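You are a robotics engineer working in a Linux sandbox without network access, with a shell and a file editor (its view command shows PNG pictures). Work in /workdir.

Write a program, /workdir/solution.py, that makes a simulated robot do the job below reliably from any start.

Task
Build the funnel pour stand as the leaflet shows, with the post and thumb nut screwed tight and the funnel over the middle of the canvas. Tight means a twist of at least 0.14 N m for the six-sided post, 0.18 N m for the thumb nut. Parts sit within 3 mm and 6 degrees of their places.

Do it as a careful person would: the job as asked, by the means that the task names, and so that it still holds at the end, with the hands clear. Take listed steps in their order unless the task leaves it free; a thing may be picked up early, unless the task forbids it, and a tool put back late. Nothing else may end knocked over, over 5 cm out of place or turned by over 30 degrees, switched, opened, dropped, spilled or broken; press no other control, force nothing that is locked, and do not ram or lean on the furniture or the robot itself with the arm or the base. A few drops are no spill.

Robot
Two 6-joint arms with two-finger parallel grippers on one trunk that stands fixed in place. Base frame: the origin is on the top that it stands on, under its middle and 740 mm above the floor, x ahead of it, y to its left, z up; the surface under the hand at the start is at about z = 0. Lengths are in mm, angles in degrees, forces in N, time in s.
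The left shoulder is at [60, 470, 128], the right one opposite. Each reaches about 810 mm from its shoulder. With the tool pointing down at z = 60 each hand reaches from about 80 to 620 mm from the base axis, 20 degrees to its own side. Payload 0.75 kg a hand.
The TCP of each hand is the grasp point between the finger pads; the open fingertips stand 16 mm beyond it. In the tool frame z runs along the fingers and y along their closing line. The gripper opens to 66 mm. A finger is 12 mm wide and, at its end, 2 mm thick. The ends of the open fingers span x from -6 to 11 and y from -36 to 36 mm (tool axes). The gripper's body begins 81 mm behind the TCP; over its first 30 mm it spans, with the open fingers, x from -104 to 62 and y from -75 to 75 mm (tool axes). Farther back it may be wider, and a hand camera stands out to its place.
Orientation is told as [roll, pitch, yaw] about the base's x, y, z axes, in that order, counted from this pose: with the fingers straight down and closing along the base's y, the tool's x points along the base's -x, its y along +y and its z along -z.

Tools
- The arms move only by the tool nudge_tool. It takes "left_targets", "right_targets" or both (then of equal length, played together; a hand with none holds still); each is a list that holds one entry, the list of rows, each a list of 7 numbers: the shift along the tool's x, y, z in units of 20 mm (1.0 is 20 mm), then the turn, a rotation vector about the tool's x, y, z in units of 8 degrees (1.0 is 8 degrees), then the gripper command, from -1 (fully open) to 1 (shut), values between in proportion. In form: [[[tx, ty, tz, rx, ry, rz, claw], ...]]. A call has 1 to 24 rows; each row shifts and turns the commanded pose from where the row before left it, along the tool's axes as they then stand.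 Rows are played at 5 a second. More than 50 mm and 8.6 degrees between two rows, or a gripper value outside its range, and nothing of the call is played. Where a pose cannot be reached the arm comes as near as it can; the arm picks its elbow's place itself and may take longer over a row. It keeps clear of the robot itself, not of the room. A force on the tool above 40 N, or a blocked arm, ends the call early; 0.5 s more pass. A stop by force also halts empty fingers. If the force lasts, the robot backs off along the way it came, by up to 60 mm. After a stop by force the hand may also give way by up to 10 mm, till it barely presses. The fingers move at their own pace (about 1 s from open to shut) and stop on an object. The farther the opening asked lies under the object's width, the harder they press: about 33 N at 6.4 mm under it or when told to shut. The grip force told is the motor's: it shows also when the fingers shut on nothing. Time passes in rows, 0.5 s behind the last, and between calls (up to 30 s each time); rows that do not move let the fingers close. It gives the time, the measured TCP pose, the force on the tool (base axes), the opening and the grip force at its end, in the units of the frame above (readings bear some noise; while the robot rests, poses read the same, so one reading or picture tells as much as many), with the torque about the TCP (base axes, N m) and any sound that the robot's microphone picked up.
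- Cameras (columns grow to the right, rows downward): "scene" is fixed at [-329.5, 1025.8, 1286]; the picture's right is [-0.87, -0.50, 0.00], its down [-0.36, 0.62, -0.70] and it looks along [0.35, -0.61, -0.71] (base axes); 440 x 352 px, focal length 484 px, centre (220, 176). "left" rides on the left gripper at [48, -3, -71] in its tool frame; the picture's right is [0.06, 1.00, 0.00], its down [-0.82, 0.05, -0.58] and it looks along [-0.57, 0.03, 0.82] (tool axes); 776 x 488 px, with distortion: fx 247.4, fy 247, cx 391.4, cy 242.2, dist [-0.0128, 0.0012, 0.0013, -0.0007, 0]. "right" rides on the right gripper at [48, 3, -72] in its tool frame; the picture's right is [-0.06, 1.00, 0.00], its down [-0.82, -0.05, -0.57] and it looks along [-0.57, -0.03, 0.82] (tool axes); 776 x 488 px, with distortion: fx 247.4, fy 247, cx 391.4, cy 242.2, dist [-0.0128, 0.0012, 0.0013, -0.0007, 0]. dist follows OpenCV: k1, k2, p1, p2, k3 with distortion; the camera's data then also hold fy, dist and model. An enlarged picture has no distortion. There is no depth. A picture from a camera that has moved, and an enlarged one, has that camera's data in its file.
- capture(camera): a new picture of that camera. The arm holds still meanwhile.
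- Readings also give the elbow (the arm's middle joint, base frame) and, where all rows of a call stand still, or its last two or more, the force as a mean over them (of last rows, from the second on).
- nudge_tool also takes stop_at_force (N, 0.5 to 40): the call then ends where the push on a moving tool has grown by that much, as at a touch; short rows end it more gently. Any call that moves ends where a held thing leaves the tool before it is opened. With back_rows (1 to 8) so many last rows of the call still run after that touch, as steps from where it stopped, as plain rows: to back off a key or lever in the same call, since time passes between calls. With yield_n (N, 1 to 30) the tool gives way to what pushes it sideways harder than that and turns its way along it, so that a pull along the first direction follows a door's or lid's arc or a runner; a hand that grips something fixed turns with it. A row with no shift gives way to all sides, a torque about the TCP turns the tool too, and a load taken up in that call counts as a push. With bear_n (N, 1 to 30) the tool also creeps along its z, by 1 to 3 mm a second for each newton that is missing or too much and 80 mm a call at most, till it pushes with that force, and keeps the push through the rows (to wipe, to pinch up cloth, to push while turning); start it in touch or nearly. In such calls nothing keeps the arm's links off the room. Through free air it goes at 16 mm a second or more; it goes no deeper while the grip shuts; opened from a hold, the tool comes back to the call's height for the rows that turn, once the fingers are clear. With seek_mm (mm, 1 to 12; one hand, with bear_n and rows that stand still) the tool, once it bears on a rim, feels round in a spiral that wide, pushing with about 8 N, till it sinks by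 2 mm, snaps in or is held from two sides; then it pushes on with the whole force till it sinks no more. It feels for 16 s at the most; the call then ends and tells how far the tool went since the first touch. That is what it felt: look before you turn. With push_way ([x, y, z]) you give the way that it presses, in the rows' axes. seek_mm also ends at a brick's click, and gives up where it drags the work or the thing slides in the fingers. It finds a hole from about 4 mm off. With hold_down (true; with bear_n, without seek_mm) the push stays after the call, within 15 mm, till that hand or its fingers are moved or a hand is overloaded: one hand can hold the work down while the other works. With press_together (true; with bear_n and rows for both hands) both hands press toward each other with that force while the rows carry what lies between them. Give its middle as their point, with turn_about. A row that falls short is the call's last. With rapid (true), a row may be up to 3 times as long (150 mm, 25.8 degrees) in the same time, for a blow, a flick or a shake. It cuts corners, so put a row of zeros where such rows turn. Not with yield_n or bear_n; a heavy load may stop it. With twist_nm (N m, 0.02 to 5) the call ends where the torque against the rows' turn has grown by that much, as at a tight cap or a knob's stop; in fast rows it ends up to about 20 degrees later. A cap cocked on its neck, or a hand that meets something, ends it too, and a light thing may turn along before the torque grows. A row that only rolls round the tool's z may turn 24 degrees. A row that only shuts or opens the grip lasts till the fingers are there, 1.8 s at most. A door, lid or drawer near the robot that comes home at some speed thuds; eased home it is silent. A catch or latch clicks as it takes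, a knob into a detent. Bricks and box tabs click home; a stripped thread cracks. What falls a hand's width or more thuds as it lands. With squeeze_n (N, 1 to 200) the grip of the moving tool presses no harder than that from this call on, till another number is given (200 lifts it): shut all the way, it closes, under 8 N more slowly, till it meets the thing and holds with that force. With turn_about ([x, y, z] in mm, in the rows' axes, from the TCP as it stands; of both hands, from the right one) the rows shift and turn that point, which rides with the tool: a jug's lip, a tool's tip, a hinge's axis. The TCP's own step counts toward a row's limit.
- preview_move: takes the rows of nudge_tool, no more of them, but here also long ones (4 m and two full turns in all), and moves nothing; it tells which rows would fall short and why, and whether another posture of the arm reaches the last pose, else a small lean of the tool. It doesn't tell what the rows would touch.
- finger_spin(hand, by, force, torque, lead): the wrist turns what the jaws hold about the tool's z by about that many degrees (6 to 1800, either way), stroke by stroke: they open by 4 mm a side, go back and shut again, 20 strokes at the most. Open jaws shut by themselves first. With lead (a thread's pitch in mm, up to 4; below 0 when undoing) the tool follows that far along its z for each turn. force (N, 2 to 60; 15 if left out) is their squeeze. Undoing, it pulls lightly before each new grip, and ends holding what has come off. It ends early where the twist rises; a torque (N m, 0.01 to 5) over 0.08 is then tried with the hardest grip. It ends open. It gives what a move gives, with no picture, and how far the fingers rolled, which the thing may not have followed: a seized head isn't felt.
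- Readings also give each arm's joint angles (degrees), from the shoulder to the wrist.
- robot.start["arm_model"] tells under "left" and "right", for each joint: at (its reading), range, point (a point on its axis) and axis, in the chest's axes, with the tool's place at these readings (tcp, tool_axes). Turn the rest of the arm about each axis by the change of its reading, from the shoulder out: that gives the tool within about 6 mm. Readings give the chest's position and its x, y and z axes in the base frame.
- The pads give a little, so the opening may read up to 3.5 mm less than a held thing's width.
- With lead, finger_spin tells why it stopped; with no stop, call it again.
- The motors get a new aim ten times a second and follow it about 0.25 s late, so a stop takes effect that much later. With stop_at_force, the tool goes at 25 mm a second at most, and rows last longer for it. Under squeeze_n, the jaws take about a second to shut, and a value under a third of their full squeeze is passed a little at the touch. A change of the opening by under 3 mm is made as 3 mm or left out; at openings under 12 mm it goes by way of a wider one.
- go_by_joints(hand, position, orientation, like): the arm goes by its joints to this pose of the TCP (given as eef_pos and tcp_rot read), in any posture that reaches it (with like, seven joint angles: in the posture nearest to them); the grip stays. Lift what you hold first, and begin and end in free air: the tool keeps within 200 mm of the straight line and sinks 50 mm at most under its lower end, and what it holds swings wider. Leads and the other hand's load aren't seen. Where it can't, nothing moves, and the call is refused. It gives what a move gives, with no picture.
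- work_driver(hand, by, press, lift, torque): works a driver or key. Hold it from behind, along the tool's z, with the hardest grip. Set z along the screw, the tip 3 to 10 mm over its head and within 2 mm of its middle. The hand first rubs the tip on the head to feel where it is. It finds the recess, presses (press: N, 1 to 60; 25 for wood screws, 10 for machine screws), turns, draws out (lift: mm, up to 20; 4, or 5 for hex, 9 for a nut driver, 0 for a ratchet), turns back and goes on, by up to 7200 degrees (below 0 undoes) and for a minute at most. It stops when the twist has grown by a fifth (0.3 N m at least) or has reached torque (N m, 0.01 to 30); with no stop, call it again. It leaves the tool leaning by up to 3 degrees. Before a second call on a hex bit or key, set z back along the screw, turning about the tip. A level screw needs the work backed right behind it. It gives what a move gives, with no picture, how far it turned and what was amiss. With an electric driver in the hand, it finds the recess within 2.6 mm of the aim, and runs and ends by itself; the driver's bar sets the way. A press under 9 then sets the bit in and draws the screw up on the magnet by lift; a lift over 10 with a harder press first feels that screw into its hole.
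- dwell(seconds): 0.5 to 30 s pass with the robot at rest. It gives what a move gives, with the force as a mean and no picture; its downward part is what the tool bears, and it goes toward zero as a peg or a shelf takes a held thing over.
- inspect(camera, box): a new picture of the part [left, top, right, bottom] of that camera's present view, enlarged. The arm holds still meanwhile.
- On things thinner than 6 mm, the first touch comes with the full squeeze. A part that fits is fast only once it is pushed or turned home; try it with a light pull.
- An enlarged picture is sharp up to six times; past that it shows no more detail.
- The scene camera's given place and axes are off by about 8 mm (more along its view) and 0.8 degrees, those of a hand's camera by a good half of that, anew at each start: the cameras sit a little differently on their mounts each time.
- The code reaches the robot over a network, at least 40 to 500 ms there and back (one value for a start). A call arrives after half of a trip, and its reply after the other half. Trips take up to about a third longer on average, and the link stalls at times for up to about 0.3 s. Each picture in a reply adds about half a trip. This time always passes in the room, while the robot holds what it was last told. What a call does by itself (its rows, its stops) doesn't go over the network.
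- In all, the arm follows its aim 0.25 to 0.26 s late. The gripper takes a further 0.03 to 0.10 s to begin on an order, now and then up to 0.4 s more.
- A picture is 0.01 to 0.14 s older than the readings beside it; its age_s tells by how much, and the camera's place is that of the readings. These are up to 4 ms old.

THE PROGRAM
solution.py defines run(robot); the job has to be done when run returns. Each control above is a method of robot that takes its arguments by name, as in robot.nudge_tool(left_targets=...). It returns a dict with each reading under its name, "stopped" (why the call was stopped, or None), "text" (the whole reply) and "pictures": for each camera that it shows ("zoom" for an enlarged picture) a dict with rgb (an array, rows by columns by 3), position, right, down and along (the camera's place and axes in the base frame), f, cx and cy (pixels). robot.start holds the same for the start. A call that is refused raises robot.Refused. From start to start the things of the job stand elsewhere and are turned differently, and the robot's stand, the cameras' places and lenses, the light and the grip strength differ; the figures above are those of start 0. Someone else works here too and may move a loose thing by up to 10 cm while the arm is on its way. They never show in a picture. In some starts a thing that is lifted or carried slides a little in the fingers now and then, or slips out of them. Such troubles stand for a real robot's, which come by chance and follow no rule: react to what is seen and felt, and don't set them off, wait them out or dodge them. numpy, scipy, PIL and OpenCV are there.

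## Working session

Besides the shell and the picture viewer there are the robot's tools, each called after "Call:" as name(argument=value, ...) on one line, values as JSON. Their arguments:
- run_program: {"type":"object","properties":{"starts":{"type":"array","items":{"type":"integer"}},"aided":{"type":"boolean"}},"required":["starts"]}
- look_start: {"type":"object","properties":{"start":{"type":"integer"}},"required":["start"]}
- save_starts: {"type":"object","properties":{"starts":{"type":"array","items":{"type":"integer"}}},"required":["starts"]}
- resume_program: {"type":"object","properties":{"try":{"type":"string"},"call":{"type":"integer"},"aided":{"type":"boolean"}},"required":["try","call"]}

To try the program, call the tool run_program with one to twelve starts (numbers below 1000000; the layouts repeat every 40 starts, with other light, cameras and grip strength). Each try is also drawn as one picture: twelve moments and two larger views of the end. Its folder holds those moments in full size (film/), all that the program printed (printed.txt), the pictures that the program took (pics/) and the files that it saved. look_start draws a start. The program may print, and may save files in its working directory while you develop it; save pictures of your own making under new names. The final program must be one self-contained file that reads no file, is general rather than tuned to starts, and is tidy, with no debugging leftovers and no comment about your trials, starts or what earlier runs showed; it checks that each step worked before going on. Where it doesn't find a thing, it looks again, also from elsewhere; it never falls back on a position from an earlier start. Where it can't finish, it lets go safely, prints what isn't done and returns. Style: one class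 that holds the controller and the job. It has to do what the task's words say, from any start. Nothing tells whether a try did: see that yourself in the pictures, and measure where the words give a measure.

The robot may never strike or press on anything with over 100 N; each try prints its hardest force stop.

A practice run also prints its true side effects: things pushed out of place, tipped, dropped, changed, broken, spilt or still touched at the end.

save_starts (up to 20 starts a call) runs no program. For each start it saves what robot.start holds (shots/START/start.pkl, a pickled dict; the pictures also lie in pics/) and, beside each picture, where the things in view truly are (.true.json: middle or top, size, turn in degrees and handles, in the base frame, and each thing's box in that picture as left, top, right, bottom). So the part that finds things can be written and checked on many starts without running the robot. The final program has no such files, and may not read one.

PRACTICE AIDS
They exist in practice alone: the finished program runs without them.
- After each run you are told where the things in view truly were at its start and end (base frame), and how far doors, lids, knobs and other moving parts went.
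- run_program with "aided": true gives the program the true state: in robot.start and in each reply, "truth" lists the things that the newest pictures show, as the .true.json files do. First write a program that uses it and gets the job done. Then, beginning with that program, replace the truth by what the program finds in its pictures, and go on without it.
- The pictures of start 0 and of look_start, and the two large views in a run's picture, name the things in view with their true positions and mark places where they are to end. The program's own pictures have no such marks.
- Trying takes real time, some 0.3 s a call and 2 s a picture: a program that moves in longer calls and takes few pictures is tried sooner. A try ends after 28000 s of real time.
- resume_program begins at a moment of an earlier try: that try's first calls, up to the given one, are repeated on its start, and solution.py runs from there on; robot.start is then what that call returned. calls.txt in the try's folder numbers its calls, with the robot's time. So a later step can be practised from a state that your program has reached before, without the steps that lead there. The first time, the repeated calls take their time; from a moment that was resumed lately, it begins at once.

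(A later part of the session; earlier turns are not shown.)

```bash
cd /workdir; cat src/f_plan.py
```

```text
# ---------------------------------------------------------------- room to move

BODY = np.array([[(-20, 20), (-75, 75), (-107, -81)], [(-32, 32), (-75, 75), (-109, -104)],
                 [(-35, 20), (-22, 22), (-140, -95)], [(-110, -35), (-22, 22), (-148, -103)],
                 [(40, 66), (-20, 20), (-104, -71)], [(-35, 35), (-35, 35), (-235, -140)]], float)
BODY_POINTS = np.vstack([grid(*(np.linspace(*ends, 4) for ends in box)).reshape(-1, 3) for box in BODY])
FINGER_PLANES = np.unique(ConvexHull(FINGER.corners).equations.round(5), axis=0)
ROBOT = np.vstack([skin_points(rod(radius, 0, height), 12) + (x, y, 0) for x, y, radius, height in
                   ((0, 0, 58, 110), (-25, 0, 40, 260), (60, 470, 75, 190), (60, -470, 75, 190))])
BACK = shift(-45 * Z)
PINCH = 12
SIDES = turn(Z, steps(0, 270, 90)) @ shift([(75, 0, 0), (50, 0, 0)] * 2)


def make_scene(things, points):
    """What the hand has to keep clear of: the things that lie flat as a ground, all else as points."""
    flats = [thing for thing in things if thing.name in ("board", "pan")]
    points = np.vstack([points] + [apply(thing.pose, thing.skin[thing.skin[:, 2] > FLOOR + 1] if thing.name == "pan"
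                                         else thing.skin) for thing in things if thing.name != "board"])
    return Record(flats=flats, points=points, tree=cKDTree(points))


def ground(scene, points):
    """The height of the table, the board or the pan's floor under each point."""
    height = np.zeros(len(points))
    for flat in scene.flats:
        over = (abs(apply(inverse(flat.pose), points)) < flat.shape.corners.max(0) + 2)[:, :2].all(1)
        height = np.maximum(height, over * min(flat.shape.corners[:, 2].max(), FLOOR))
    return height


def hand_distance(points, tool, gap):
    """How near the hand comes to the points, up to 25 mm."""
    points = apply(inverse(tool), points)
    points = points[(abs(points - (-22, 0, -110)) < (113, 100, 152)).all(1)]
    body = points[points[:, 2] < -46]
    body = (abs(body[:, None] - BODY.mean(2)) - np.ptp(BODY, axis=2) / 2).max(2).min(initial=25)
    points[:, 1] = abs(points[:, 1]) - gap / 2
    return min(body, (points @ FINGER_PLANES[:, :3].T + FINGER_PLANES[:, 3]).max(1).min(initial=25))


def clearance(scene, tool, gap):
    """How near the hand comes to the things around it, and to the ground."""
    finger = FINGER.corners + gap / 2 * Y
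    corners = apply(tool, np.vstack([finger, finger * [1, -1, 1], BODY_POINTS]))
    corners = corners[corners[:, 2] < 40]
    return hand_distance(scene.points, tool, gap), (corners[:, 2] - ground(scene, corners)).min(initial=25)


def crowding(scene, gap, *tools, wanted=9):
    """The cost of too little room around the hand in any of these poses; infinite if it would touch."""
    cost = 0
    for tool in tools:
        beside, below = clearance(scene, tool, gap)
        if min(beside, below) < 1.2:
            return np.inf
        cost = max(cost, (3 * max(1 - beside / wanted, 0)) ** 2 + max(3 - below, 0) ** 2)
    return cost


def strain(arm, *tools):
    """The cost of coming near the arm's limits in any of these poses; infinite out of reach."""
    joints = joints_for(arm, np.array(np.broadcast_arrays(*tools)))
    spare = np.where(np.ptp(joints, axis=0).max(-1) < 90, leeway(arm, joints).min(0), -1)
    return np.where(spare > 2, (np.maximum(18 - spare, 0) / 6) ** 2, np.inf)


def lean_of(tools):
    return angle(tools[..., :3, 2], -Z)


def cheapest(costs, extra):
    """The index at which the costs plus an extra cost, dearer to reckon, are least, and that sum."""
    best, least = None, np.inf
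    for index in zip(*np.unravel_index(np.argsort(costs, axis=None), costs.shape)):
        if costs[index] >= least:
            break
        total = costs[index] + extra(*index)
        if total < least:
            best, least = index, total
    return best, least


def within_reach(arm, tool, spare=6):
    """The pose, leant outward and then drawn toward the shoulder as far as the stretched arm needs."""
    for step in range(48):
        if joints_for(arm, tool)[2] - arm.crank + min(arm.offsets[2], 0) > 15 + spare:
            break
        inward = unit((arm.shoulder - tool[:3, 3]) * [1, 1, 0])
        tool = (turn_about(tool[:3, 3], np.cross(Z, inward), 2) if step < 8 else shift(8 * inward)) @ tool
    return tool


def widest_gap(scene, tool, gap):
    """How far beyond that gap the fingers can open, and draw back, without coming near anything."""
    def room(gap):
        return min(5, *clearance(scene, tool, gap), *clearance(scene, tool @ BACK, gap))

    least = room(gap) - 0.3
    while gap < OPEN and room(gap + 3) > least:
        gap = min(gap + 3, OPEN)
    return gap


def route(arm, scene, goal):
    """Joint angles that lead to the goal by the lowest way that leaves room, else by the roomiest; None if all touch."""
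    load = apply(arm.grip, arm.held.skin[::3]) if arm.held else np.zeros((0, 3))

    def room(tool):
        points = apply(tool, load)
        return min(*clearance(scene, tool, arm.gap), scene.tree.query(points, distance_upper_bound=25)[0].min(initial=25),
                   (points[:, 2] - ground(scene, points)).min(initial=25))

    def climb(tool, height):
        rises = np.linspace(0, height - tool[2, 3], 2 + int(abs(height - tool[2, 3]) / 60))[1:]
        return [within_reach(arm, shift(rise * Z) @ tool) for rise in rises if rise > 0]

    best, most, ends = None, -np.inf, (room(arm.tool), room(goal))
    for height in (0, 80, 110, 140, 170, 200, 230, 260, 300, 350):
        stages = [*climb(arm.tool, height), *climb(goal, height)[::-1], goal]
        corners = np.clip([arm.q, *joints_for(arm, np.array(stages))], *(arm.limits + (3, -3)).T)
        tools = true_tool(arm, np.vstack([np.linspace(a, b, 2 + int((abs(b - a) * (5, 4, 3, 2, 2, 1)).max() / 10))
                                          for a, b in zip(corners, corners[1:])]))
        gone = [length(tools[:, :3, 3] - end[:3, 3]) + angle(tools[:, :3, 0], end[:3, 0]) / 2 for end in (arm.tool, goal)]
        wanted = np.minimum(18, np.minimum(ends[0] + gone[0] / 7, ends[1] + gone[1] / 7) - 2)
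        rooms = np.array([room(tool) for tool in tools])
        spare = (rooms - wanted).min() - height / 500
        if spare > most and (rooms > np.minimum(wanted - 2, 3)).all():
            best, most = list(corners[1:]), spare
        if most > -height / 500:
            break
    return best


# ---------------------------------------------------------------- choosing poses

def sight(arm, point, yaw, lean, distance):
    """The tool pose from which the hand's camera has the point in the clear part of its picture."""
    tool = tool_pose((0, 0, 0), yaw, lean, yaw)
    return shift(point - apply(tool, arm.mount[:3, 3] + distance * unit((-0.2, 0, 1)))) @ tool


def plan_sight(arm, scene, blockers, point, distance, eyes):
    """A pose near the present one that shows the point well, and from another side than these eyes did."""
    tools = np.array([sight(arm, point, yaw, lean, distance * more)
                      for yaw in steps(0, 330, 30) for lean in (-10, 10, 25, 40) for more in (1, 1.25)])
    joints, rays = joints_for(arm, tools), (tools @ arm.mount)[:, :3, 3] - point
    costs = strain(arm, tools) + abs(joints - arm.q).max(1) / 100 + length(rays) / 100 + (angle(rays, Z) / 40) ** 2
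    for eye in eyes:
        costs += (np.maximum(45 - angle(rays, eye - point), 0) / 10) ** 2

    def extra(k):
        hidden = ~in_sight(viewpoint(arm, joints[k], OPEN), point + 12 * STAR, blockers)
        return hidden.sum() + crowding(scene, OPEN, tools[k], wanted=25)

    best, _ = cheapest(costs, extra)
    return tools[best] if best else within_reach(arm, sight(arm, point, 0, 0, 400))


def plan_transfer(arm, scene, thing, seat, mouth):
    """The best grasp for moving a part onto a seat, and the tool's pose there; None if the arm can't."""
    grip = GRIPS[thing.name]
    picks, own = thing.pose @ grip.grasps, apply(thing.pose, thing.skin)
    costs = grip.costs + strain(arm, picks, picks @ BACK, shift(50 * Z) @ picks) + (lean_of(picks) / 40) ** 2
    usable = (costs < np.inf) & (lean_of(picks) < 80) & (abs(picks[:, 2, 1]) < 0.75)
    grasps, picks = grip.grasps[usable], picks[usable]
    places = seat @ turn(Z, np.arange(0, 360, grip.period or 15)) @ grasps[:, None]
    costs = (costs[usable, None] + strain(arm, places, shift((mouth + 18) * Z) @ places, places @ shift(-25 * Z))
             + (lean_of(places) / 35) ** 2)
    roll = joints_for(arm, places)[..., 5]
    costs += ((roll + 120) / 100) ** 2 if thing.name in THREADS and mouth else (roll / 200) ** 2

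    @cache
    def taking(k):
        if hand_distance(own, picks[k], grip.wide) < 2:
            return np.inf
        return crowding(scene, grip.wide, picks[k], picks[k] @ shift(-20 * Z)) + crowding(scene, OPEN, picks[k] @ BACK) / 2

    @cache
    def placing(*numbers):
        tool = np.reshape(numbers, (4, 4))
        return crowding(scene, grip.wide, tool, tool @ shift(-25 * Z), shift(mouth / 2 * Z) @ tool, shift(mouth * Z) @ tool,
                        wanted=6)

    best, cost = cheapest(costs, lambda k, n: taking(k) + (taking(k) < np.inf and placing(*places[k, n].round(3).flat)))
    return best and Record(arm=arm, grasp=grasps[best[0]], place=places[best], seat=seat, mouth=mouth, cost=cost)


def best_plan(plans):
    return min(filter(None, plans), key=lambda plan: plan.cost, default=None)


def free_spots(scene, near, radius, count):
    """Level places with room for a thing of that radius and for the hand, best near the given point."""
    spots = grid(steps(140, 470, 15), steps(-450, 450, 15), [0]).reshape(-1, 3)
    levels = np.array([ground(scene, spots + (radius + 5) * way) for way in turn(Z, steps(0, 315, 45))[:, :3, 0]])
    spots[:, 2] = levels[0]
    room = cKDTree(scene.points[:, :2]).query(spots[:, :2])[0] - radius
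    costs = length(spots - near) / 100 + (np.maximum(70 - room, 0) / 20) ** 2
    costs[(np.ptp(levels, axis=0) > 0) | (levels[0] >= FLOOR) | (room < 12)] = np.inf
    chosen = []
    while len(chosen) < count and costs.min() < np.inf:
        chosen.append(spots[costs.argmin()])
        costs[length(spots - chosen[-1]) < 70] = np.inf
    return chosen


def rests_at(thing, spot, arm):
    """Poses in which a part can be left at the spot: standing, or lying with its top toward the arm."""
    poses = [turn(Z, heading(arm.shoulder - spot) + yaw) @ turn(Y, tilt)
             for tilt in GRIPS[thing.name].rests for yaw in ((0, -70, 70) if tilt else (0,))]
    return [shift(spot - apply(pose, thing.shape.middle) * [1, 1, 0] - apply(pose, thing.shape.corners)[:, 2].min() * Z) @ pose
            for pose in poses]


def plan_move(arms, scene, thing, seat):
    """The best first move toward the seat: straight onto it, or to a rest where the part can be grasped anew."""
    mouth = GRIPS[thing.name].mouth
    best = best_plan(plan_transfer(arm, scene, thing, seat, mouth) for arm in arms)
    if best and best.cost < 12:
        return best
    for spot in free_spots(scene, middle_of(thing), thing.shape.radius, 5):
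        arm = min(arms, key=lambda arm: length(arm.shoulder - spot))
        for rest in rests_at(thing, spot, arm):
            first = plan_transfer(arm, scene, thing, rest, 0)
            then = first and best_plan(plan_transfer(other, scene, make_thing(thing.name, rest), seat, mouth) for other in arms)
            if then:
                first.cost += then.cost + 3
                best = best_plan([best, first])
        if best and best.cost < 18:
            break
    return best


def plan_put_aside(arm, scene):
    """A resting pose near by for the part that the arm holds, and the tool's pose there; None if there is none."""
    part, wide = arm.held, GRIPS[arm.held.name].wide
    for spot in free_spots(scene, middle_of(part), part.shape.radius, 8):
        rests = np.array([rest for yaw in steps(0, 330, 30) for rest in turn_about(spot, Z, yaw) @ rests_at(part, spot, arm)])
        rests = (rests[:, None] @ turn(Z, steps(0, 330, 30))).reshape(-1, 4, 4)
        places = rests @ inverse(arm.grip)
        best, _ = cheapest(strain(arm, places, places @ BACK) + (lean_of(places) / 20) ** 2,
                           lambda k: crowding(scene, wide, places[k], places[k] @ BACK))
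        if best:
            return rests[best], places[best]
    return None


def tool_at_seat(tool, grip, seat, period):
    """The pose, turned least from the tool's, at which a part held with that grip sits on the seat."""
    tool = swing((tool @ grip)[:3, 2], seat[:3, 2]) @ tool
    if period:
        tool = turn(seat[:3, 2], -wrap(heading((inverse(seat) @ tool @ grip)[:3, 0]), period)) @ tool
    return shift(seat[:3, 3] - (tool @ grip)[:3, 3]) @ tool


def canvas_stances(pose, grasp, props, tilt):
    """Two poses at a resting canvas: with the open lower finger at its edge, and holding it tilted on its farthest prop.

    The hand is too wide to lie level so near the table, so it always comes at a tilt.
    """
    way = unit(grasp[:3, 2] * [1, 1, 0])
    edge, prop = grasp[:3, 3] * [1, 1, 0] - PINCH * way, way * dot(apply(inverse(pose), props), way).max()
    return (pose @ turn_about(edge, np.cross(Z, way), tilt) @ shift((OPEN / 2 - 8) * Z) @ grasp,
            pose @ turn_about(prop, np.cross(Z, way), tilt) @ grasp)


def riser_tops(seat):
    return apply(seat @ shift(-MIDDLE), (PINS[:, None] + 11.5 * turn(Z, steps(0, 330, 30))[:, :3, 0]).reshape(-1, 3))


def plan_canvas(arm, scene, pose, props, seat):
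    """The best pinch for moving the canvas from its props onto the risers, and the tilts; None if the arm can't."""
    choices = grid(steps(0, 270, 90), steps(-30, 30, 10), steps(-40, 40, 10), (-90, 90)).reshape(-1, 4)
    side, skew, aside, roll = choices[(choices[:, 0] % 180 > 0) | (abs(choices[:, 2]) < 30)].T
    grasps = (turn(Z, side) @ shift(np.c_[np.where(side % 180, -50, -75), aside, np.full(len(side), 8)])
              @ turn(Z, skew) @ shift(PINCH * X) @ turn(Y, 90) @ turn(Z, roll))

    def stance(poses, grasp, props, tilts):
        options = [(pose, tilt) for pose in poses for tilt in tilts]
        under, holding = np.swapaxes([canvas_stances(pose, grasp, props, tilt) for pose, tilt in options], 0, 1)
        under = shift(-4 * Z) @ under
        costs = strain(arm, under, under @ BACK, holding, shift(40 * Z) @ holding) + [(tilt / 20) ** 2 for _, tilt in options]
        best, cost = cheapest(costs, lambda k: crowding(scene, OPEN, under[k], under[k] @ BACK) + crowding(scene, 16, holding[k]))
        return best and options[best[0]], cost

    @cache
    def ends(k):
        pick, cost = stance([pose], grasps[k], props, steps(15, 35, 5))
        place, more = stance([seat, seat @ turn(Z, 180)], grasps[k], riser_tops(seat), steps(15, 30, 5)) if pick else (None, 0)
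        return Record(arm=arm, grasp=grasps[k], pick=pick, place=place, cost=costs[k] + cost + more)

    costs = (skew / 15) ** 2 + (aside / 20) ** 2
    best, _ = cheapest(costs, lambda k: ends(k).cost - costs[k])
    return best and ends(best[0])


def plan_shove(arms, scene, tools, move, gap, costs=0):
    """The arm, and the one of these tool poses, from which the move (in the base frame) is easiest to make."""
    costs = costs + (lean_of(tools) / 25) ** 2 + [strain(arm, tools, tools @ BACK, move @ tools) for arm in arms]
    best, _ = cheapest(costs, lambda _, k: crowding(scene, gap, tools[k], tools[k] @ BACK, move @ tools[k]))
    return best and Record(arm=arms[best[0]], tool=tools[best[1]], move=move, gap=gap)


def pan_strain(left, right, poses):
    """How hard the pins, the stud and the canvas's middle are to work at, for each place of the pan."""
    def beyond(points, centre, limit, sign=1):
        places = (poses[..., None, :2, :2] @ np.atleast_2d(points)[:, :2, None])[..., 0] + poses[..., None, :2, 3]
        return np.maximum(sign * (length(places - centre[:2]) - limit), 0).max(-1)

    return ((beyond(STUD, right.shoulder, 485) / 15) ** 2 + (beyond(MIDDLE, right.shoulder, 525) / 30) ** 2
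            + (beyond(PINS, left.shoulder, 555) / 30) ** 2
            + (beyond(PINS, np.zeros(2), 155, -1) / 15) ** 2 + (beyond(STUD, np.zeros(2), 190, -1) / 10) ** 2)


def plan_pan_place(left, right, pan, things, yaw):
    """The place, on a free straight way and turned little from that yaw, at which both arms can do their work best."""
    low = np.vstack([ROBOT] + [apply(thing.pose, thing.skin) for thing in things])
    low = low[(low[:, 2] < 25) & (length(low - pan.pose[:3, 3]) < 420)]
    moves = grid(steps(-240, 60, 5), steps(-80, 80, 4), steps(-20, 20, 5)).reshape(-1, 3)
    poses = shift(moves * [1, 1, 0]) @ pan.pose @ turn(Z, moves[:, 2])

    def room(pose):
        return abs(apply(inverse(pose), low)[:, :2]).max(1).min() - 110

    def extra(k):
        way = length(moves[k] * [1, 1, 2])
        for share in (1, 0.5, 0.25, 0.75, 0.1):
            if room(between(pan.pose, poses[k], share)) < min(10, now + share * way / 8 - 1):
                return np.inf
        return 0

    now = room(pan.pose)
    costs = (pan_strain(left, right, poses) + length(moves * [1, 1, 4]) / 80 + 0.5 * moves.any(1)
             + np.maximum(abs(wrap(heading(poses[:, :3, 0]) - yaw)) - 20, 0) ** 2)
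    return poses[cheapest(costs, extra)[0]]


def plan_drag(arms, scene, pan, goal):
    """The best pinch on the rim for sliding the pan to the goal: where the force has to act, and pulling if it can."""
    side, along, spin, lean = grid(steps(0, 270, 90), steps(-90, 90, 10), (0, 180), steps(-30, 30, 15)).reshape(-1, 4).T
    tips = turn(Z, side) @ shift(np.c_[along, np.full(len(side), 108.5), 12.5 + abs(lean) / 12])
    tools, move = pan.pose @ tips @ turn(Z, spin) @ turn(Y, lean) @ DOWN @ shift(-13.5 * Z), goal @ inverse(pan.pose)
    twist, spots = twist_of(inverse(pan.pose) @ goal), tips[:, :2, 3]
    way = unit(twist[:2])
    aside = spots @ [way[1], -way[0]] - 85 ** 2 * twist[5] * RAD / max(length(twist[:2]), 5)
    costs = (aside / 15) ** 2 + 1.5 * (spots @ way < 0) + 99 * (length((move @ tools)[:, :2, 3]) < 145)
    return plan_shove(arms, scene, tools, move, 24, costs)


def standing_out(pose, goal):
    """How far each side of the canvas stands out from the goal, at two points."""
    return np.array([apply(inverse(goal @ side) @ pose @ side, [-30 * Y, 30 * Y])[:, 0] for side in SIDES])


def plan_push(arms, scene, side, start, beyond):
    """Two open fingertips that push from so far outside of where a side of the canvas belongs to so far beyond it."""
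    spin, lean = grid((180, 0), steps(0, 45, 15)).reshape(-1, 2).T
    tools = shift(7 * Z) @ turn(Y, lean) @ turn(Z, spin) @ DOWN @ shift(-16 * Z)
    edges = np.linspace(*FINGER.ends.swapaxes(0, 1), 120).reshape(-1, 3)
    fronts = np.array([points[points[:, 2] < 16, 0].min() for points in (apply(tool, edges) for tool in tools)])
    tools = side @ shift(np.outer(start - fronts, X)) @ tools
    return plan_shove(arms, scene, tools, shift(-(start + beyond) * side[:3, 0]), 56, spin == 0)


def plan_ring_turn(arms, scene, pose, height, move):
    """A grip round the ring arm's ring, or round the funnel at that height in it, for making the move."""
    spin, lean = grid((0, 180), steps(-30, 30, 15)).reshape(-1, 2).T
    tools = pose @ shift((105, 0, height)) @ turn(Z, spin) @ turn(Y, lean) @ DOWN @ shift(-12 * Z)
    return plan_shove(arms, scene, tools, move, OPEN)
```

```bash
cd /workdir; cat src/c_parts.py src/e_find.py
```

```text
# ---------------------------------------------------------------- the things of the job
# A colour class maps red, blue and light (see log_colour) to a fit from 0 to 1.

WOOD = np.array([0.09, -0.19, 5.25])
COLOURS = {
    "slate": lambda red, blue, light: ramp(blue - red, -0.2, 0.15),
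    "grey": lambda red, blue, light: ramp(blue - red, -0.22, -0.08) * ramp(blue - red, 0.17, 0.1) * ramp(light, 4.2, 4.5),
    "white": lambda red, blue, light: ramp(blue - red, -0.22, -0.08) * ramp(blue - red, 0.19, 0.07) * ramp(light, 4.3, 4.8),
    "steel": lambda red, blue, light: ramp(blue - red, -0.28, -0.12) * ramp(blue - red, 0.6, 0.4),
    "black": lambda red, blue, light: ramp(light, 4.55, 4.15) * ramp(abs(blue - red), 0.5, 0.3),
    "blue": lambda red, blue, light: ramp(blue - red, 0.35, 0.75),
    "yellow": lambda red, blue, light: ramp(red - blue * 2.5, 0.9, 1.7) * ramp(red + blue * 0.6, 0.05, -0.1),
    "red": lambda red, blue, light: ramp(red, 0.3, 0.65),
    "cloth": lambda red, blue, light: np.maximum(ramp(red, 0.25, 0.4), ramp(blue, -0.35, -0.5)),
}
FINGER = hull([(x, y, z) for z, xs, ys in ((16.5, (-3, 8), (0, 2.5)), (-44, (-27, 29), (3, 26)), (-81, (-22, 27), (5, 26)))
               for x in xs for y in ys])
FINGERS = [(side, hull(FINGER.corners * [1, side, 1])) for side in (1, -1)]
OPEN = 66
FLOOR = 8
PINS = np.array([(-60, 11, FLOOR), (60, 11, FLOOR), (-60, -61, FLOOR), (60, -61, FLOOR)], float)
STUD = np.array([0, 80, FLOOR], float)
MIDDLE = PINS.mean(0)
TRAY = lathe([(0, 0), (155.6, 0), (155.6, 16), (151.3, 16), (151.3, FLOOR), (0, FLOOR)], 4, 45)
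PEGS = joined(*(moved(lathe([(0, 0), (4, 0), (4, 10.3), (2.3, 12), (0, 12)], 16), shift(pin)) for pin in PINS),
              moved(lathe([(0, 0), (3.7, 0), (3.7, 13.2), (3, 14), (0, 14)], 16), shift(STUD)))


def make_kind(shape, colour=None, tilts=(0,), period=360, spins=(0,), levels=(1, 6)):
    """A kind of thing: its shape and colour, and the tilts, turns and heights at which it may rest."""
    skin = skin_points(shape, np.clip(shape.radius / 40, 3, 7))
    rests = [[turn(Z, yaw) @ turn(Y, tilt) @ turn(Z, spin) for yaw in yaws for spin in spins] for tilt in tilts
             for yaws in (np.arange(0, 360, 10).reshape(4, -1) if tilt % 180 else [np.arange(0, period, 10)])]
    rests = [np.array([shift((level - apply(pose, shape.corners)[:, 2].min()) * Z - apply(pose, skin.mean(0)) * [1, 1, 0])
                       @ pose for pose in poses for level in levels]) for poses in rests]
    return Record(shape=shape, colour=COLOURS.get(colour), skin=skin, rests=rests)


KINDS = {
    "board": make_kind(block((-125, 125), (-110, 110), (0, 6)), "slate", period=10, levels=[0]),
    "tray": make_kind(TRAY, "grey", period=90, levels=[0]),
    "pegs": make_kind(PEGS),
    "pan": make_kind(joined(TRAY, PEGS), "grey"),
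    "leaflet": make_kind(hull([(x, y, z) for x, z in ((-93, 0), (93, 0), (0, 265)) for y in (-210, 210)]), "white"),
    "cover": make_kind(block((-110, 110), (-110, 110), (0, 35))),
    "holder": make_kind(tube(20.3, 29, 0, 56)),
    "block": make_kind(block((-50, 50), (-20, 20), (0, 35))),
    "peg": make_kind(rod(4, 0, 14, 12)),
    "riser": make_kind(lathe([(0, 14), (4.3, 14), (4.3, 0), (14, 0), (14, 4.5), (12.35, 4.5), (11.55, 30), (0, 30)]),
                       "white", (0, 21, 94, 180), 10),
    "canvas": make_kind(block((-75, 75), (-50, 50), (0, 16)), "white", period=180, levels=(4, 41)),
    "post": make_kind(joined(rod(12, 0, 68, 6), lathe([(0, 68), (5, 68), (5, 137), (3.7, 137), (3.7, 151), (0, 151)], 20)),
                      "steel", (0, 90), 60, levels=[6]),
    "sleeve": make_kind(tube(5.3, 10, 0, 50), "black", (0, 72, 90), 10),
    "ring arm": make_kind(joined(tube(5.3, 12, 0, 20), moved(tube(20, 28, 0, 8), shift(105 * X)),
                                 block((10, 79), (-7, 7), (0, 8)), block((10, 71), (-4, 4), (8, 17))), "blue", (0, 180)),
    "nut": make_kind(joined(tube(4.2, 15, 5, 15), tube(4.2, 8.5, 0, 5)), "yellow", (0, 35, 90, 180), 10),
    "funnel": make_kind(lathe([(4, 0), (6, 0), (6, 18), (19.2, 40.5), (19.2, 50), (28, 50), (28, 74), (25, 74), (25, 53),
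                               (17, 53), (17, 41), (4, 18)]), "red", (0, 68, 180), 10, levels=(1, 6, 12)),
    "divider": make_kind(joined(block((-23.4, 23.4), (-1.5, 1.5), (0, 21)), block((-1.5, 1.5), (-23.4, 23.4), (0, 21)),
                                lathe([(0, 21), (4, 21), (4, 29), (7, 29), (7, 43), (0, 43)], 24)),
                         "yellow", (0, 16, 40, 115), 90, (0, 45)),
}


def make_thing(name, pose, seat=None):
    return Record(name=name, pose=pose, seat=seat, built=False, facing=None, **vars(KINDS[name]))


def middle_of(thing):
    return apply(thing.pose, thing.shape.middle)


def make_grip(width, squeeze, heights, depths, mouth, rests, period=0, spins=steps(0, 345, 15)):
    """How a part is taken: across that width, at one of the heights on its axis, so far toward the fingertips.

    It has to be lowered by mouth onto its seat, can be put aside at the tilts in rests,
    and looks the same after a turn by period (0 if its turn doesn't matter).
    """
    height, depth, spin, tilt = grid(heights, depths, spins, steps(-120, 120, 7.5)).reshape(-1, 4).T
    grasps = shift(height[:, None] * Z) @ turn(Z, spin) @ turn(Y, tilt) @ DOWN @ shift(-depth[:, None] * Z)
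    costs = abs(height - heights[0]) / 10 + abs(depth - depths[0]) / 4 + (tilt / 40) ** 2
    return Record(width=width, wide=min(width + 12, OPEN), squeeze=squeeze, grasps=grasps, costs=costs, mouth=mouth,
                  rests=rests, period=period, plain=shift(heights[0] * Z) @ DOWN @ shift(-depths[0] * Z))


GRIPS = {
    "riser": make_grip(24.5, 200, [17], [7, 10, 12], 12, (0, 94)),
    "post": make_grip(21, 200, [62], [13], 9, (0, 90), spins=steps(0, 300, 60)),
    "sleeve": make_grip(20, 20, [32, 22], [4, 9, 12], 83, (0, 90)),
    "ring arm": make_grip(24, 200, [12], [9], 33, (0,), 360),
    "nut": make_grip(28.5, 200, [10], [9, 12], 5, (0, 90)),
    "funnel": make_grip(55.5, 20, [62], [6, 10], 25, (68,)),
    "divider": make_grip(14, 200, [36], [8], 21, (0,), 90),
}
THREADS = {"post": Record(travel=5.3, pitch=1.25, flats=60, stroke=240),
           "nut": Record(travel=8, pitch=1.25, flats=45, stroke=225)}


# ---------------------------------------------------------------- finding things

FLAT = (30, 30, 0.01, 0.01, 0.01, 8)


def votes_for(colour, points, views, blockers=()):
    """How well each point shows a colour, on average over the views that see it; 0.3 where none does."""
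    flat = points.reshape(-1, 3)
    total, count = np.full(len(flat), 0.15), np.full(len(flat), 0.5)
    for view in views:
        seen = in_sight(view, flat, blockers)
        total[seen] += likeness(view, sample(view, project(view, flat[seen])), colour)
        count += seen
    return (total / count).reshape(points.shape[:-1])


def likely_spots(name, views, blockers, area, level, count):
    """The places in an area (x and y ranges) at that level where the thing's colour stands out at its size."""
    kind = KINDS[name]
    cell, radius = np.clip(kind.shape.radius / 6, 4, 15), kind.shape.radius
    tops = [apply(pose, kind.shape.corners)[:, 2].max() for pose in kind.rests[0]]
    spots = grid(*(steps(low - radius, high + radius, cell) for low, high in area), np.linspace(9, 0.8 * max(tops), 4))
    plan = votes_for(kind.colour, spots + level * Z, views, blockers).max(-1) ** 2
    score = ndimage.gaussian_filter(plan, 0.4 * radius / cell) - 0.7 * ndimage.gaussian_filter(plan, 1.2 * radius / cell)
    spots = spots[:, :, 0] * [1, 1, 0] + level * Z
    inside = (abs(spots[..., :2] - np.mean(area, 1)) <= np.ptp(area, 1) / 2 + cell / 2).all(-1)
    score = np.where(inside, score, 0)
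    peaks = (score == ndimage.maximum_filter(score, 1 + 2 * int(0.6 * radius / cell))) & (score > 0.02)
    return spots[peaks][np.argsort(-score[peaks])[:count]]


def likely_poses(name, views, blockers, spot):
    """For each way that the thing can rest, its best pose near the spot, with a score; the best first."""
    kind = KINDS[name]
    cell, radius = max(2.5, kind.shape.radius / 18), kind.shape.radius
    outer = hull(kind.shape.corners)
    halo = skin_points(outer, 2 * cell)
    halo += 2.5 * cell * unit(halo - outer.middle)
    skin, halo = (p[np.random.default_rng(0).permutation(len(p))[:150]] for p in (kind.skin, halo))
    probes, signs = np.vstack([skin, halo]), np.r_[np.full(len(skin), 1 / len(skin)), np.full(len(halo), -0.6 / len(halo))]
    cells = [np.round((poses[:, None, :3, :3] @ probes[..., None])[..., 0] / cell + poses[:, None, :3, 3] / cell).astype(int)
             for poses in kind.rests]
    wide, slack = max(abs(c[..., :2]).max() for c in cells), int(0.45 * radius / cell) + 2
    side = np.arange(-wide - slack, wide + slack + 1)
    volume = votes_for(kind.colour, spot + cell * grid(side, side, np.arange(max(c[..., 2].max() for c in cells) + 1)),
                       views, blockers)
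    moves = grid(*[np.arange(-slack, slack + 1)] * 2, [0]).reshape(-1, 3)
    strides, found = np.array(volume.strides) // volume.itemsize, []
    for poses, places in zip(kind.rests, cells):
        index = np.maximum(places + [wide + slack, wide + slack, 0], 0) @ strides
        scores = np.array([volume.ravel()[index + move @ strides] @ signs for move in moves])
        move, pose = np.unravel_index(scores.argmax(), scores.shape)
        found.append((scores.max(), shift(spot + cell * moves[move]) @ poses[pose]))
    return sorted(found, key=lambda pair: -pair[0])


def edge_match(thing, view, blockers, reach, colour=None):
    """The thing's outline in a view, how far off the edges lie (mm), how clear they are, and a pixel's size."""
    line = outline(view, thing, blockers)
    pixel = length(view.eye - middle_of(thing)) / view.focus[0]
    offsets, clear = edge_offsets(view, line, max(reach / pixel, 1.5), colour)
    line.wrench *= pixel
    return line, offsets * pixel, clear, pixel


def fit(thing, views, blockers, spread, reach=4, pivot=None):
    """Moves the thing onto its outline in the views: first by colour, then by any edge.

    The spread tells how unsure its place and turn are, about its middle or in the pivot's frame; the reach how far to search.
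    """
    drift, spread = np.zeros(6), np.asarray(spread, float)
    coarse = [(size, thing.colour) for size in (25, 15, 10, 7, 5, 4, 3, 2) if size <= reach]
    for size, colour in coarse + [(size, None) for size in (2, 1.3, 0.8, 0.6) if size < reach + 1.5]:
        centre, rows, values, weights = shift(middle_of(thing)) if pivot is None else pivot, [], [], []
        for view in views:
            line, offsets, clear, pixel = edge_match(thing, view, blockers, size, colour)
            noise = max(size / 4, 0.4 * pixel)
            rows.append(line.wrench @ twists(centre) / noise), values.append(offsets / noise), weights.append(0.15 * clear)
        step, _ = robust_step(np.vstack(rows), np.concatenate(values), np.concatenate(weights), 1, drift, spread)
        thing.pose = centre @ motion(step) @ inverse(centre) @ thing.pose
        drift += step


def seek(thing, views, blockers, spread, pivot=None):
    """Tries thousands of small moves within the spread, and fits the thing from the one that the views bear out best."""
    centre, spread = shift(middle_of(thing)) if pivot is None else pivot, np.asarray(spread, float)
    offsets, rows, marks = steps(-12, 12, 0.25), [], []
    for view in views:
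        pixel = length(view.eye - middle_of(thing)) / view.focus[0]
        line = outline(view, thing, blockers, 2 / pixel)
        profile = profiles(view, line, offsets / pixel)
        strength = contrast(profile)
        peaks = np.minimum(strength, 1) * (strength == ndimage.maximum_filter1d(strength, 5))
        mark = np.minimum(6 * ndimage.gaussian_filter1d(peaks, 2.4), 1)
        colour = likeness(view, profile[:, 1:-1], thing.colour) * line.limb[:, None]
        mark[:, 5:-5] += 0.5 * (colour[:, :-10] - colour[:, 10:])
        rows.append(line.wrench @ twists(centre) * pixel / 0.25), marks.append(mark)
    rows, marks = np.vstack(rows), np.vstack(marks)
    dice, moves = np.random.default_rng(0), np.zeros((1, 6))
    for share in (1, 0.4, 0.15):
        moves = np.vstack([moves, np.resize(moves, (3000, 6)) + share * spread * dice.normal(size=(3000, 6))])
        index = np.clip((moves @ rows.T + marks.shape[1] / 2).astype(int), 0, marks.shape[1] - 1)
        scores = marks[np.arange(len(marks)), index].sum(1) / (len(marks) + 10) - 0.005 * length(moves / spread) ** 2
        moves = moves[np.argsort(-scores)[:30]]
    thing.pose = centre @ motion(moves[0]) @ inverse(centre) @ thing.pose
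    fit(thing, views, blockers, spread, 0, pivot)


def support(thing, views, blockers):
    """What share of the thing's edges the views show, and how well its colour fills just its silhouette."""
    edges, fills = [np.zeros(10)], [np.zeros(10)]
    for view in views:
        line, offsets, clear, pixel = edge_match(thing, view, blockers, 1)
        edges.append(np.sqrt(clear) * np.exp(-(offsets / max(0.6, 0.8 * pixel)) ** 2))
        if thing.colour:
            across = max(1.2 / pixel, 1.5) * line.normals[line.limb]
            inner, outer = (likeness(view, sample(view, line.pixels[line.limb] + way * across), thing.colour) for way in (-1, 1))
            fills.append(inner - outer)
    return np.concatenate(edges).mean(), np.concatenate(fills).mean()


def best_views(views, point, blockers, count=6):
    views = [view for view in views if in_sight(view, point + 12 * STAR, blockers).sum() > 1]
    return sorted(views, key=lambda view: length(view.eye - point) / view.focus[0])[:count]


def merit(thing):
    return 2 * thing.score[0] + thing.score[1]


def refit(thing, views, blockers, spread, reach=0):
    """A copy of the thing, with its support, fitted from its pose and from where its colour leads within the reach."""
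    copies = [make_thing(thing.name, thing.pose) for _ in range(1 + (reach > 0))]
    for copy in copies[1:]:
        fit(copy, views, blockers, FLAT, reach)
    for copy in copies:
        seek(copy, views, blockers, spread)
        copy.score = support(copy, views, blockers)
    return max(copies, key=merit)


def find(name, views, blockers, spots, poses=()):
    """The best match for a thing near the spots or at the poses, its support as thing.score; None if there is none."""
    guesses = sorted((guess for spot in spots for guess in likely_poses(name, views, blockers, spot)), key=lambda g: -g[0])
    guesses = [pose for score, pose in guesses[:8] if score > max(0.15, 0.7 * guesses[0][0])]
    expected = [shift(4 * way) @ pose @ turn(Z, spin) for pose in poses
                for way, spin in ([(0 * X, 0), (X, 20), (-X, -20), (Y, 0), (-Y, 30)] if name == "post" else [(0 * X, 0)])]
    things, radius = [], KINDS[name].shape.radius
    for number, pose in enumerate([*expected, *poses, *guesses]):
        thing = make_thing(name, pose)
        near = best_views(views, middle_of(thing), blockers)
        if near:
            if number < len(expected):
                seek(thing, near, blockers, (2, 2, 2, 70 / radius, 70 / radius, 8 if name == "post" else 150 / radius))
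            fit(thing, near, blockers, (8, 8, 4, 8, 8, 15), 0 if number < len(expected) else max(5, radius / 10))
            thing.score = support(thing, near, blockers)
            things.append(thing)
    return max(things, key=merit, default=None)


def find_flat(name, views, blockers, area):
    """The rough pose of a large thing that lies flat in the area; the area's middle if nothing stands out."""
    spots = likely_spots(name, views, blockers, area, 0, 2)
    guesses = [guess for spot in spots for guess in likely_poses(name, views, blockers, spot)]
    return max(guesses, key=lambda guess: guess[0])[1] if guesses else shift([*np.mean(area, 1), 0])


def tidied(thing):
    """The thing's pose with a slight tilt taken out and, if it is round, with its x axis toward its tilt."""
    axis = thing.pose[:3, 2]
    pose = thing.pose
    if thing.name in ("riser", "sleeve", "nut", "funnel"):
        pose = shift(pose[:3, 3]) @ turn(Z, heading(axis)) @ turn(Y, angle(axis, Z))
    if angle(axis, Z) < 3:
        pose = shift(middle_of(thing)) @ swing(axis, Z) @ shift(-middle_of(thing)) @ pose
    return pose


def gone(thing, views, blockers):
    """Whether the views show that the thing isn't where it was."""
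    core = apply(thing.pose, thing.skin[::1 + len(thing.skin) // 60])
    return thing.name != "post" and votes_for(thing.colour, core, views, blockers).mean() < 0.09


def find_cloths(views):
    """Points that fill the cloths on the table, as far as the views let them be told from empty space."""
    spots = grid(steps(100, 620, 12), steps(-720, 720, 12), steps(6, 102, 12))
    filled = np.logical_and.accumulate(votes_for(COLOURS["cloth"], spots, views) > 0.65, axis=2)
    patches, count = ndimage.label(ndimage.binary_opening(filled[..., 0], np.ones((2, 2))))
    wide = np.isin(patches, np.flatnonzero(np.bincount(patches.ravel()) > 50)) & (patches > 0)
    return spots[filled & wide[..., None]]
```

```bash
cd /workdir; cat src/a_geometry.py src/b_shapes.py
```

```text
"""Builds the funnel pour stand with two arms, guided by the hand cameras.

Lengths are in mm, angles in degrees, forces in N. A pose is a 4 x 4 matrix.
"""
from functools import cache
from types import SimpleNamespace as Record

import cv2
import numpy as np
from scipy import ndimage
from scipy.spatial import ConvexHull, cKDTree
from scipy.spatial.transform import Rotation

X, Y, Z = np.eye(3)
STAR = np.r_[np.eye(3), -np.eye(3)]
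RAD = np.pi / 180


# ---------------------------------------------------------------- rigid motions

def length(v):
    return np.linalg.norm(v, axis=-1)


def unit(v):
    v = np.asarray(v, float)
    return v / np.maximum(length(v), 1e-12)[..., None]


def dot(a, b):
    return np.einsum("...i,...i->...", a, b)


def angle(a, b):
    return np.arccos(np.clip(dot(unit(a), unit(b)), -1, 1)) / RAD


def wrap(degrees, period=360):
    return (degrees + period / 2) % period - period / 2


def heading(v):
    return np.arctan2(v[..., 1], v[..., 0]) / RAD


def ramp(value, low, high):
    return np.clip((value - low) / (high - low), 0, 1)


def frame(axes=np.eye(3), origin=(0, 0, 0)):
    axes, origin = np.asarray(axes, float), np.asarray(origin, float)
    pose = np.zeros(np.broadcast_shapes(axes.shape[:-2], origin.shape[:-1]) + (4, 4))
    pose[..., :3, :3], pose[..., :3, 3], pose[..., 3, 3] = axes, origin, 1
    return pose


def shift(by):
    return frame(origin=by)


def turn(axis, degrees):
    """The rotation about an axis through the origin; one for each angle given."""
    cross = np.cross(np.eye(3), unit(axis))
    a = np.asarray(degrees, float)[..., None, None] * RAD
    return frame(np.eye(3) + np.sin(a) * cross + (1 - np.cos(a)) * cross @ cross)


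def turn_about(point, axis, degrees):
    return shift(point) @ turn(axis, degrees) @ shift(-np.asarray(point))


def swing(a, b):
    """The least rotation that takes direction a to direction b."""
    return turn(np.cross(a, b), angle(a, b))


def motion(twist):
    """The pose given by a shift and a rotation vector."""
    return shift(twist[:3]) @ turn(twist[3:], length(twist[3:]))


def twist_of(pose):
    return np.r_[pose[:3, 3], Rotation.from_matrix(pose[:3, :3]).as_rotvec(degrees=True)]


def inverse(pose):
    axes = np.swapaxes(pose[..., :3, :3], -1, -2)
    return frame(axes, -(axes @ pose[..., :3, 3:])[..., 0])


def apply(pose, points):
    return np.asarray(points, float) @ pose[:3, :3].T + pose[:3, 3]


def between(a, b, share):
    """The pose that lies the given share of the way from a to b."""
    return a @ motion(twist_of(inverse(a) @ b) * share)


def twists(pose):
    """Columns: what unit shifts along, and turns about, the pose's axes are in the base frame."""
    axes, origin = pose[:3, :3], pose[:3, 3]
    return np.block([[axes, np.cross(origin, axes.T).T * RAD], [np.zeros((3, 3)), axes * RAD]])


def steps(low, high, size):
    return np.arange(low, high + size / 2, size)


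def grid(*axes):
    return np.stack(np.meshgrid(*axes, indexing="ij"), -1)


# ---------------------------------------------------------------- arms

DOWN = turn(Y, 180)
JOINTS = [0, 1, 3, 4, 5, 6]
ERROR_SPREAD = np.repeat([2.5, 2.5, 5, 0.3, 1.5, 0.5], 3) + 7 * (np.arange(18) == 14)


def read_pose(reply, hand):
    axes = Rotation.from_euler("xyz", reply[hand + "_tcp_rot"], degrees=True).as_matrix()
    return frame(axes, reply[hand + "_eef_pos"]) @ DOWN


def camera_pose(picture):
    axes = np.array([picture["right"], picture["down"], picture["along"]]).T
    return frame(Rotation.from_matrix(axes).as_matrix(), picture["position"])


def camera_lens(picture):
    return Record(size=np.array(picture["rgb"].shape[1::-1]), centre=np.array([picture["cx"], picture["cy"]]),
                  focus=np.array([picture["f"], picture.get("fy", picture["f"])]), dist=picture.get("dist", np.zeros(5)))


def make_arm(start, hand):
    """An arm's measures, its errors (none known yet) and its state."""
    model, picture = start["arm_model"][hand], start["pictures"][hand]
    _, shoulder, elbow, _, wrist, _ = np.array(model["point"])[JOINTS]
    tcp, upper = np.array(model["tcp"]), elbow - shoulder
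    sense = np.array([1, 1, 1, 1, 1, 1] if model["axis"][0][2] > 0 else [-1, 1, 1, -1, 1, -1])
    arm = Record(
        hand=hand, side=np.sign(shoulder[1]), shoulder=shoulder + start["chest position"],
        links=length(np.array([upper, wrist - elbow, tcp - wrist])),
        crank=np.arctan2(length(upper[:2]), upper[2]) / RAD - model["at"][1],
        limits=np.sort(np.array(model["range"])[JOINTS] * sense[:, None]),
        told_mount=inverse(read_pose(start, hand)) @ camera_pose(picture), lens=camera_lens(picture),
        tint=np.zeros(3), play=np.zeros(6), claw=-1.0, parked=False, held=None, grip=np.eye(4), width=0)
    set_errors(arm, np.zeros(18))
    return arm


def set_errors(arm, errors):
    """Six joint offsets, the twist of the arm's foot and the twist of its camera on the mount."""
    arm.errors, arm.offsets = errors, errors[:6]
    arm.base = shift(arm.shoulder) @ motion(errors[6:12]) @ shift(-arm.shoulder)
    arm.mount = arm.told_mount @ motion(errors[12:])


def link_poses(arm, q):
    """The frames of the six joints and of the tool, for the angles q."""
    q = np.moveaxis(np.asarray(q, float), -1, 0)
    waist = shift(arm.shoulder) @ turn(Z, q[0])
    upper = waist @ turn(Y, q[1] + arm.crank)
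    fore = upper @ shift(arm.links[0] * Z) @ turn(Y, q[2] - arm.crank)
    roll = fore @ shift(arm.links[1] * Z) @ turn(Z, q[3])
    wrist = roll @ turn(Y, q[4])
    flange = wrist @ turn(Z, q[5])
    return waist, upper, fore, roll, wrist, flange, flange @ shift(arm.links[2] * Z)


def told_tool(arm, q):
    return link_poses(arm, q)[-1]


def told_joints(arm, pose):
    """The joint angles at which the tool reads the given pose or poses."""
    upper, fore, hand = arm.links
    wrist = pose[..., :3, 3] - hand * pose[..., :3, 2] - arm.shoulder
    span = length(wrist)
    bend = np.arccos(np.clip((span ** 2 - upper ** 2 - fore ** 2) / (2 * upper * fore), -1, 1))
    lean = (np.arctan2(length(wrist[..., :2]), wrist[..., 2])
            - np.arctan2(fore * np.sin(bend), upper + fore * np.cos(bend)))
    rest = turn(Y, -(lean + bend) / RAD) @ turn(Z, -heading(wrist)) @ pose
    return np.stack([heading(wrist), lean / RAD - arm.crank, bend / RAD + arm.crank, heading(rest[..., :3, 2]),
                     angle(rest[..., :3, 2], Z), heading(rest[..., 2, :3] * [-1, 1, 1])], -1)


def true_tool(arm, q):
    return arm.base @ told_tool(arm, q + arm.offsets)


def joints_for(arm, pose):
    """The joint readings at which the tool truly stands at the given pose or poses."""
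    return told_joints(arm, inverse(arm.base) @ pose) - arm.offsets


def joint_slack(arm, q):
    """How far each joint's aim leads it for the arm's weight, and at most for its friction."""
    load = length(link_poses(arm, q)[3][..., :2, 3] - arm.shoulder[:2])[..., None] / 480
    return (load * [0, -1.1, 0, 0, 0, 0] + [0, 0, -0.45, 0, 0, 0],
            load * [0, 0.75, 0, 0, 0, 0] + [0.12, 0, 0.26, 0.1, 0.18, 0.15])


def leeway(arm, q):
    """Degrees left before a joint's limit, the stretched elbow or the straight wrist."""
    bend = np.minimum(q[..., 2], q[..., 2] + arm.offsets[2]) - arm.crank
    ends = np.minimum(q - arm.limits[:, 0], arm.limits[:, 1] - q).min(-1)
    return np.minimum(ends, np.minimum(bend - 15, q[..., 4] - 10))


def tool_pose(point, yaw=0, lean=0, toward=0):
    """The tool turned by yaw from its home, then leant so that its tips point toward a heading."""
    return shift(point) @ turn(turn(Z, toward)[:3, 1], -lean) @ turn(Z, yaw) @ DOWN


# ---------------------------------------------------------------- shapes

def solid(corners, faces):
    """A closed triangle mesh with its creases, ready for outlines and lines of sight."""
    corners, faces = np.asarray(corners, float), np.asarray(faces)
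    a, b, c = corners[faces.T]
    normals = np.cross(b - a, c - a)
    real = length(normals) > 1e-9
    faces, normals = faces[real], unit(normals[real])
    sharing = {}
    for number, face in enumerate(faces):
        for k in range(3):
            sharing.setdefault(tuple(sorted((face[k], face[k - 1]))), []).append(number)
    ends, sides = (np.array(x) for x in zip(*sharing.items()))
    fold = angle(*normals[sides.T])
    middle = (corners.min(0) + corners.max(0)) / 2
    return Record(corners=corners, faces=faces, normals=normals, a=a[real], ab=(b - a)[real], ac=(c - a)[real],
                  ends=corners[ends[fold > 0.3]], sides=sides[fold > 0.3], sharp=fold[fold > 0.3] > 35,
                  middle=middle, radius=length(corners - middle).max())


def lathe(profile, sides=36, phase=0):
    """The solid swept about z by a profile of (radius, height), listed from the bottom outward and up."""
    around = turn(Z, phase + np.arange(sides) * 360 / sides)[:, :3, 0]
    corners, rings = [], []
    for radius, height in profile:
        rings.append(len(corners) + np.arange(sides) * (radius > 0))
        corners += list(radius * around + height * Z) if radius else [height * Z]
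    faces = []
    for low, high in zip(rings, rings[1:] + rings[:int(profile[0][0] > 0)]):
        faces += list(zip(low, np.roll(low, -1), np.roll(high, -1))) + list(zip(low, np.roll(high, -1), high))
    return solid(corners, faces)


def rod(radius, low, high, sides=36, phase=0):
    return lathe([(0, low), (radius, low), (radius, high), (0, high)], sides, phase)


def tube(inner, outer, low, high):
    return lathe([(inner, low), (outer, low), (outer, high), (inner, high)])


def hull(points):
    points = np.asarray(points, float)
    skin = ConvexHull(points)
    a, b, c = points[skin.simplices.T]
    outward = dot(np.cross(b - a, c - a), skin.equations[:, :3]) > 0
    return solid(points, np.where(outward[:, None], skin.simplices, skin.simplices[:, ::-1]))


def block(x, y, z):
    return hull(grid(x, y, z).reshape(-1, 3))


def moved(shape, pose):
    return solid(apply(pose, shape.corners), shape.faces)


def joined(*shapes):
    firsts = np.cumsum([0] + [len(s.corners) for s in shapes])
    return solid(np.vstack([s.corners for s in shapes]), np.vstack([s.faces + n for s, n in zip(shapes, firsts)]))


def hides(shape, eye, points):
    """Which points lie behind the shape, seen from the eye; all in the shape's frame."""
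    rays, hidden, to_middle = points - eye, np.zeros(len(points), bool), shape.middle - eye
    spans = length(rays)
    along = np.clip(rays @ to_middle / spans, 0, spans)
    near = np.flatnonzero(along * (along - 2 * rays @ to_middle / spans) + to_middle @ to_middle < shape.radius ** 2)
    if len(near):
        front = dot(shape.normals, eye - shape.a) > 0
        origin, ab, ac = eye - shape.a[front], shape.ab[front], shape.ac[front]
        planes = np.array([np.cross(ac, ab).T, np.cross(ac, origin).T, np.cross(origin, ab).T], np.float32)
        height = -dot(origin, planes[0].T).astype(np.float32)
        for some in np.array_split(near, 1 + len(near) // 1000):
            scale, u, v = rays[some].astype(np.float32) @ planes
            hidden[some] = ((np.minimum(u, v) > -1e-5 * scale) & (u + v < (1 + 1e-5) * scale)
                            & (height < scale * (1 - 0.3 / spans[some, None]).astype(np.float32))).any(1)
    return hidden


def visible_edges(shape, eye, spacing):
    """Points on the edges in sight, the way across each edge, and whether it is on the silhouette."""
    front = (dot(shape.normals, eye - shape.a) > 0)[shape.sides]
    limb = front[:, 0] != front[:, 1]
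    used = np.flatnonzero(limb | front[:, 0] & shape.sharp)
    first, last = shape.ends[used, 0], shape.ends[used, 1]
    run = np.r_[0, np.cumsum(length(last - first))]
    at = np.arange(spacing / 2, run[-1], spacing)
    edge = np.searchsorted(run, at) - 1
    along = unit(last - first)[edge]
    points = first[edge] + along * (at - run[edge])[:, None]
    across = unit(np.cross(along, points - eye))
    across *= np.where(dot(across, shape.normals[shape.sides[used[edge]]].sum(1)) < 0, -1, 1)[:, None]
    limb = limb[used[edge]]
    seen = ~hides(shape, eye, points + 0.05 * across * limb[:, None])
    points, across, limb = points[seen], across[seen], limb[seen]
    return points, across, limb & ~hides(shape, eye, eye + 9 * (points + 0.7 * across - eye))


def skin_points(shape, spacing=4):
    """Points that cover the shape's surface about that far apart."""
    points = []
    for a, ab, ac in zip(shape.a, shape.ab, shape.ac):
        u, v = grid(*(np.linspace(0, 1, 2 + int(length(side) / spacing * 1.5)) for side in (ab, ac))).reshape(-1, 2).T
        points.append((a + u[:, None] * ab + v[:, None] * ac)[u + v < 1.001])
    points = np.vstack(points)
    return points[np.unique(np.round(points / spacing), axis=0, return_index=True)[1]]
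```

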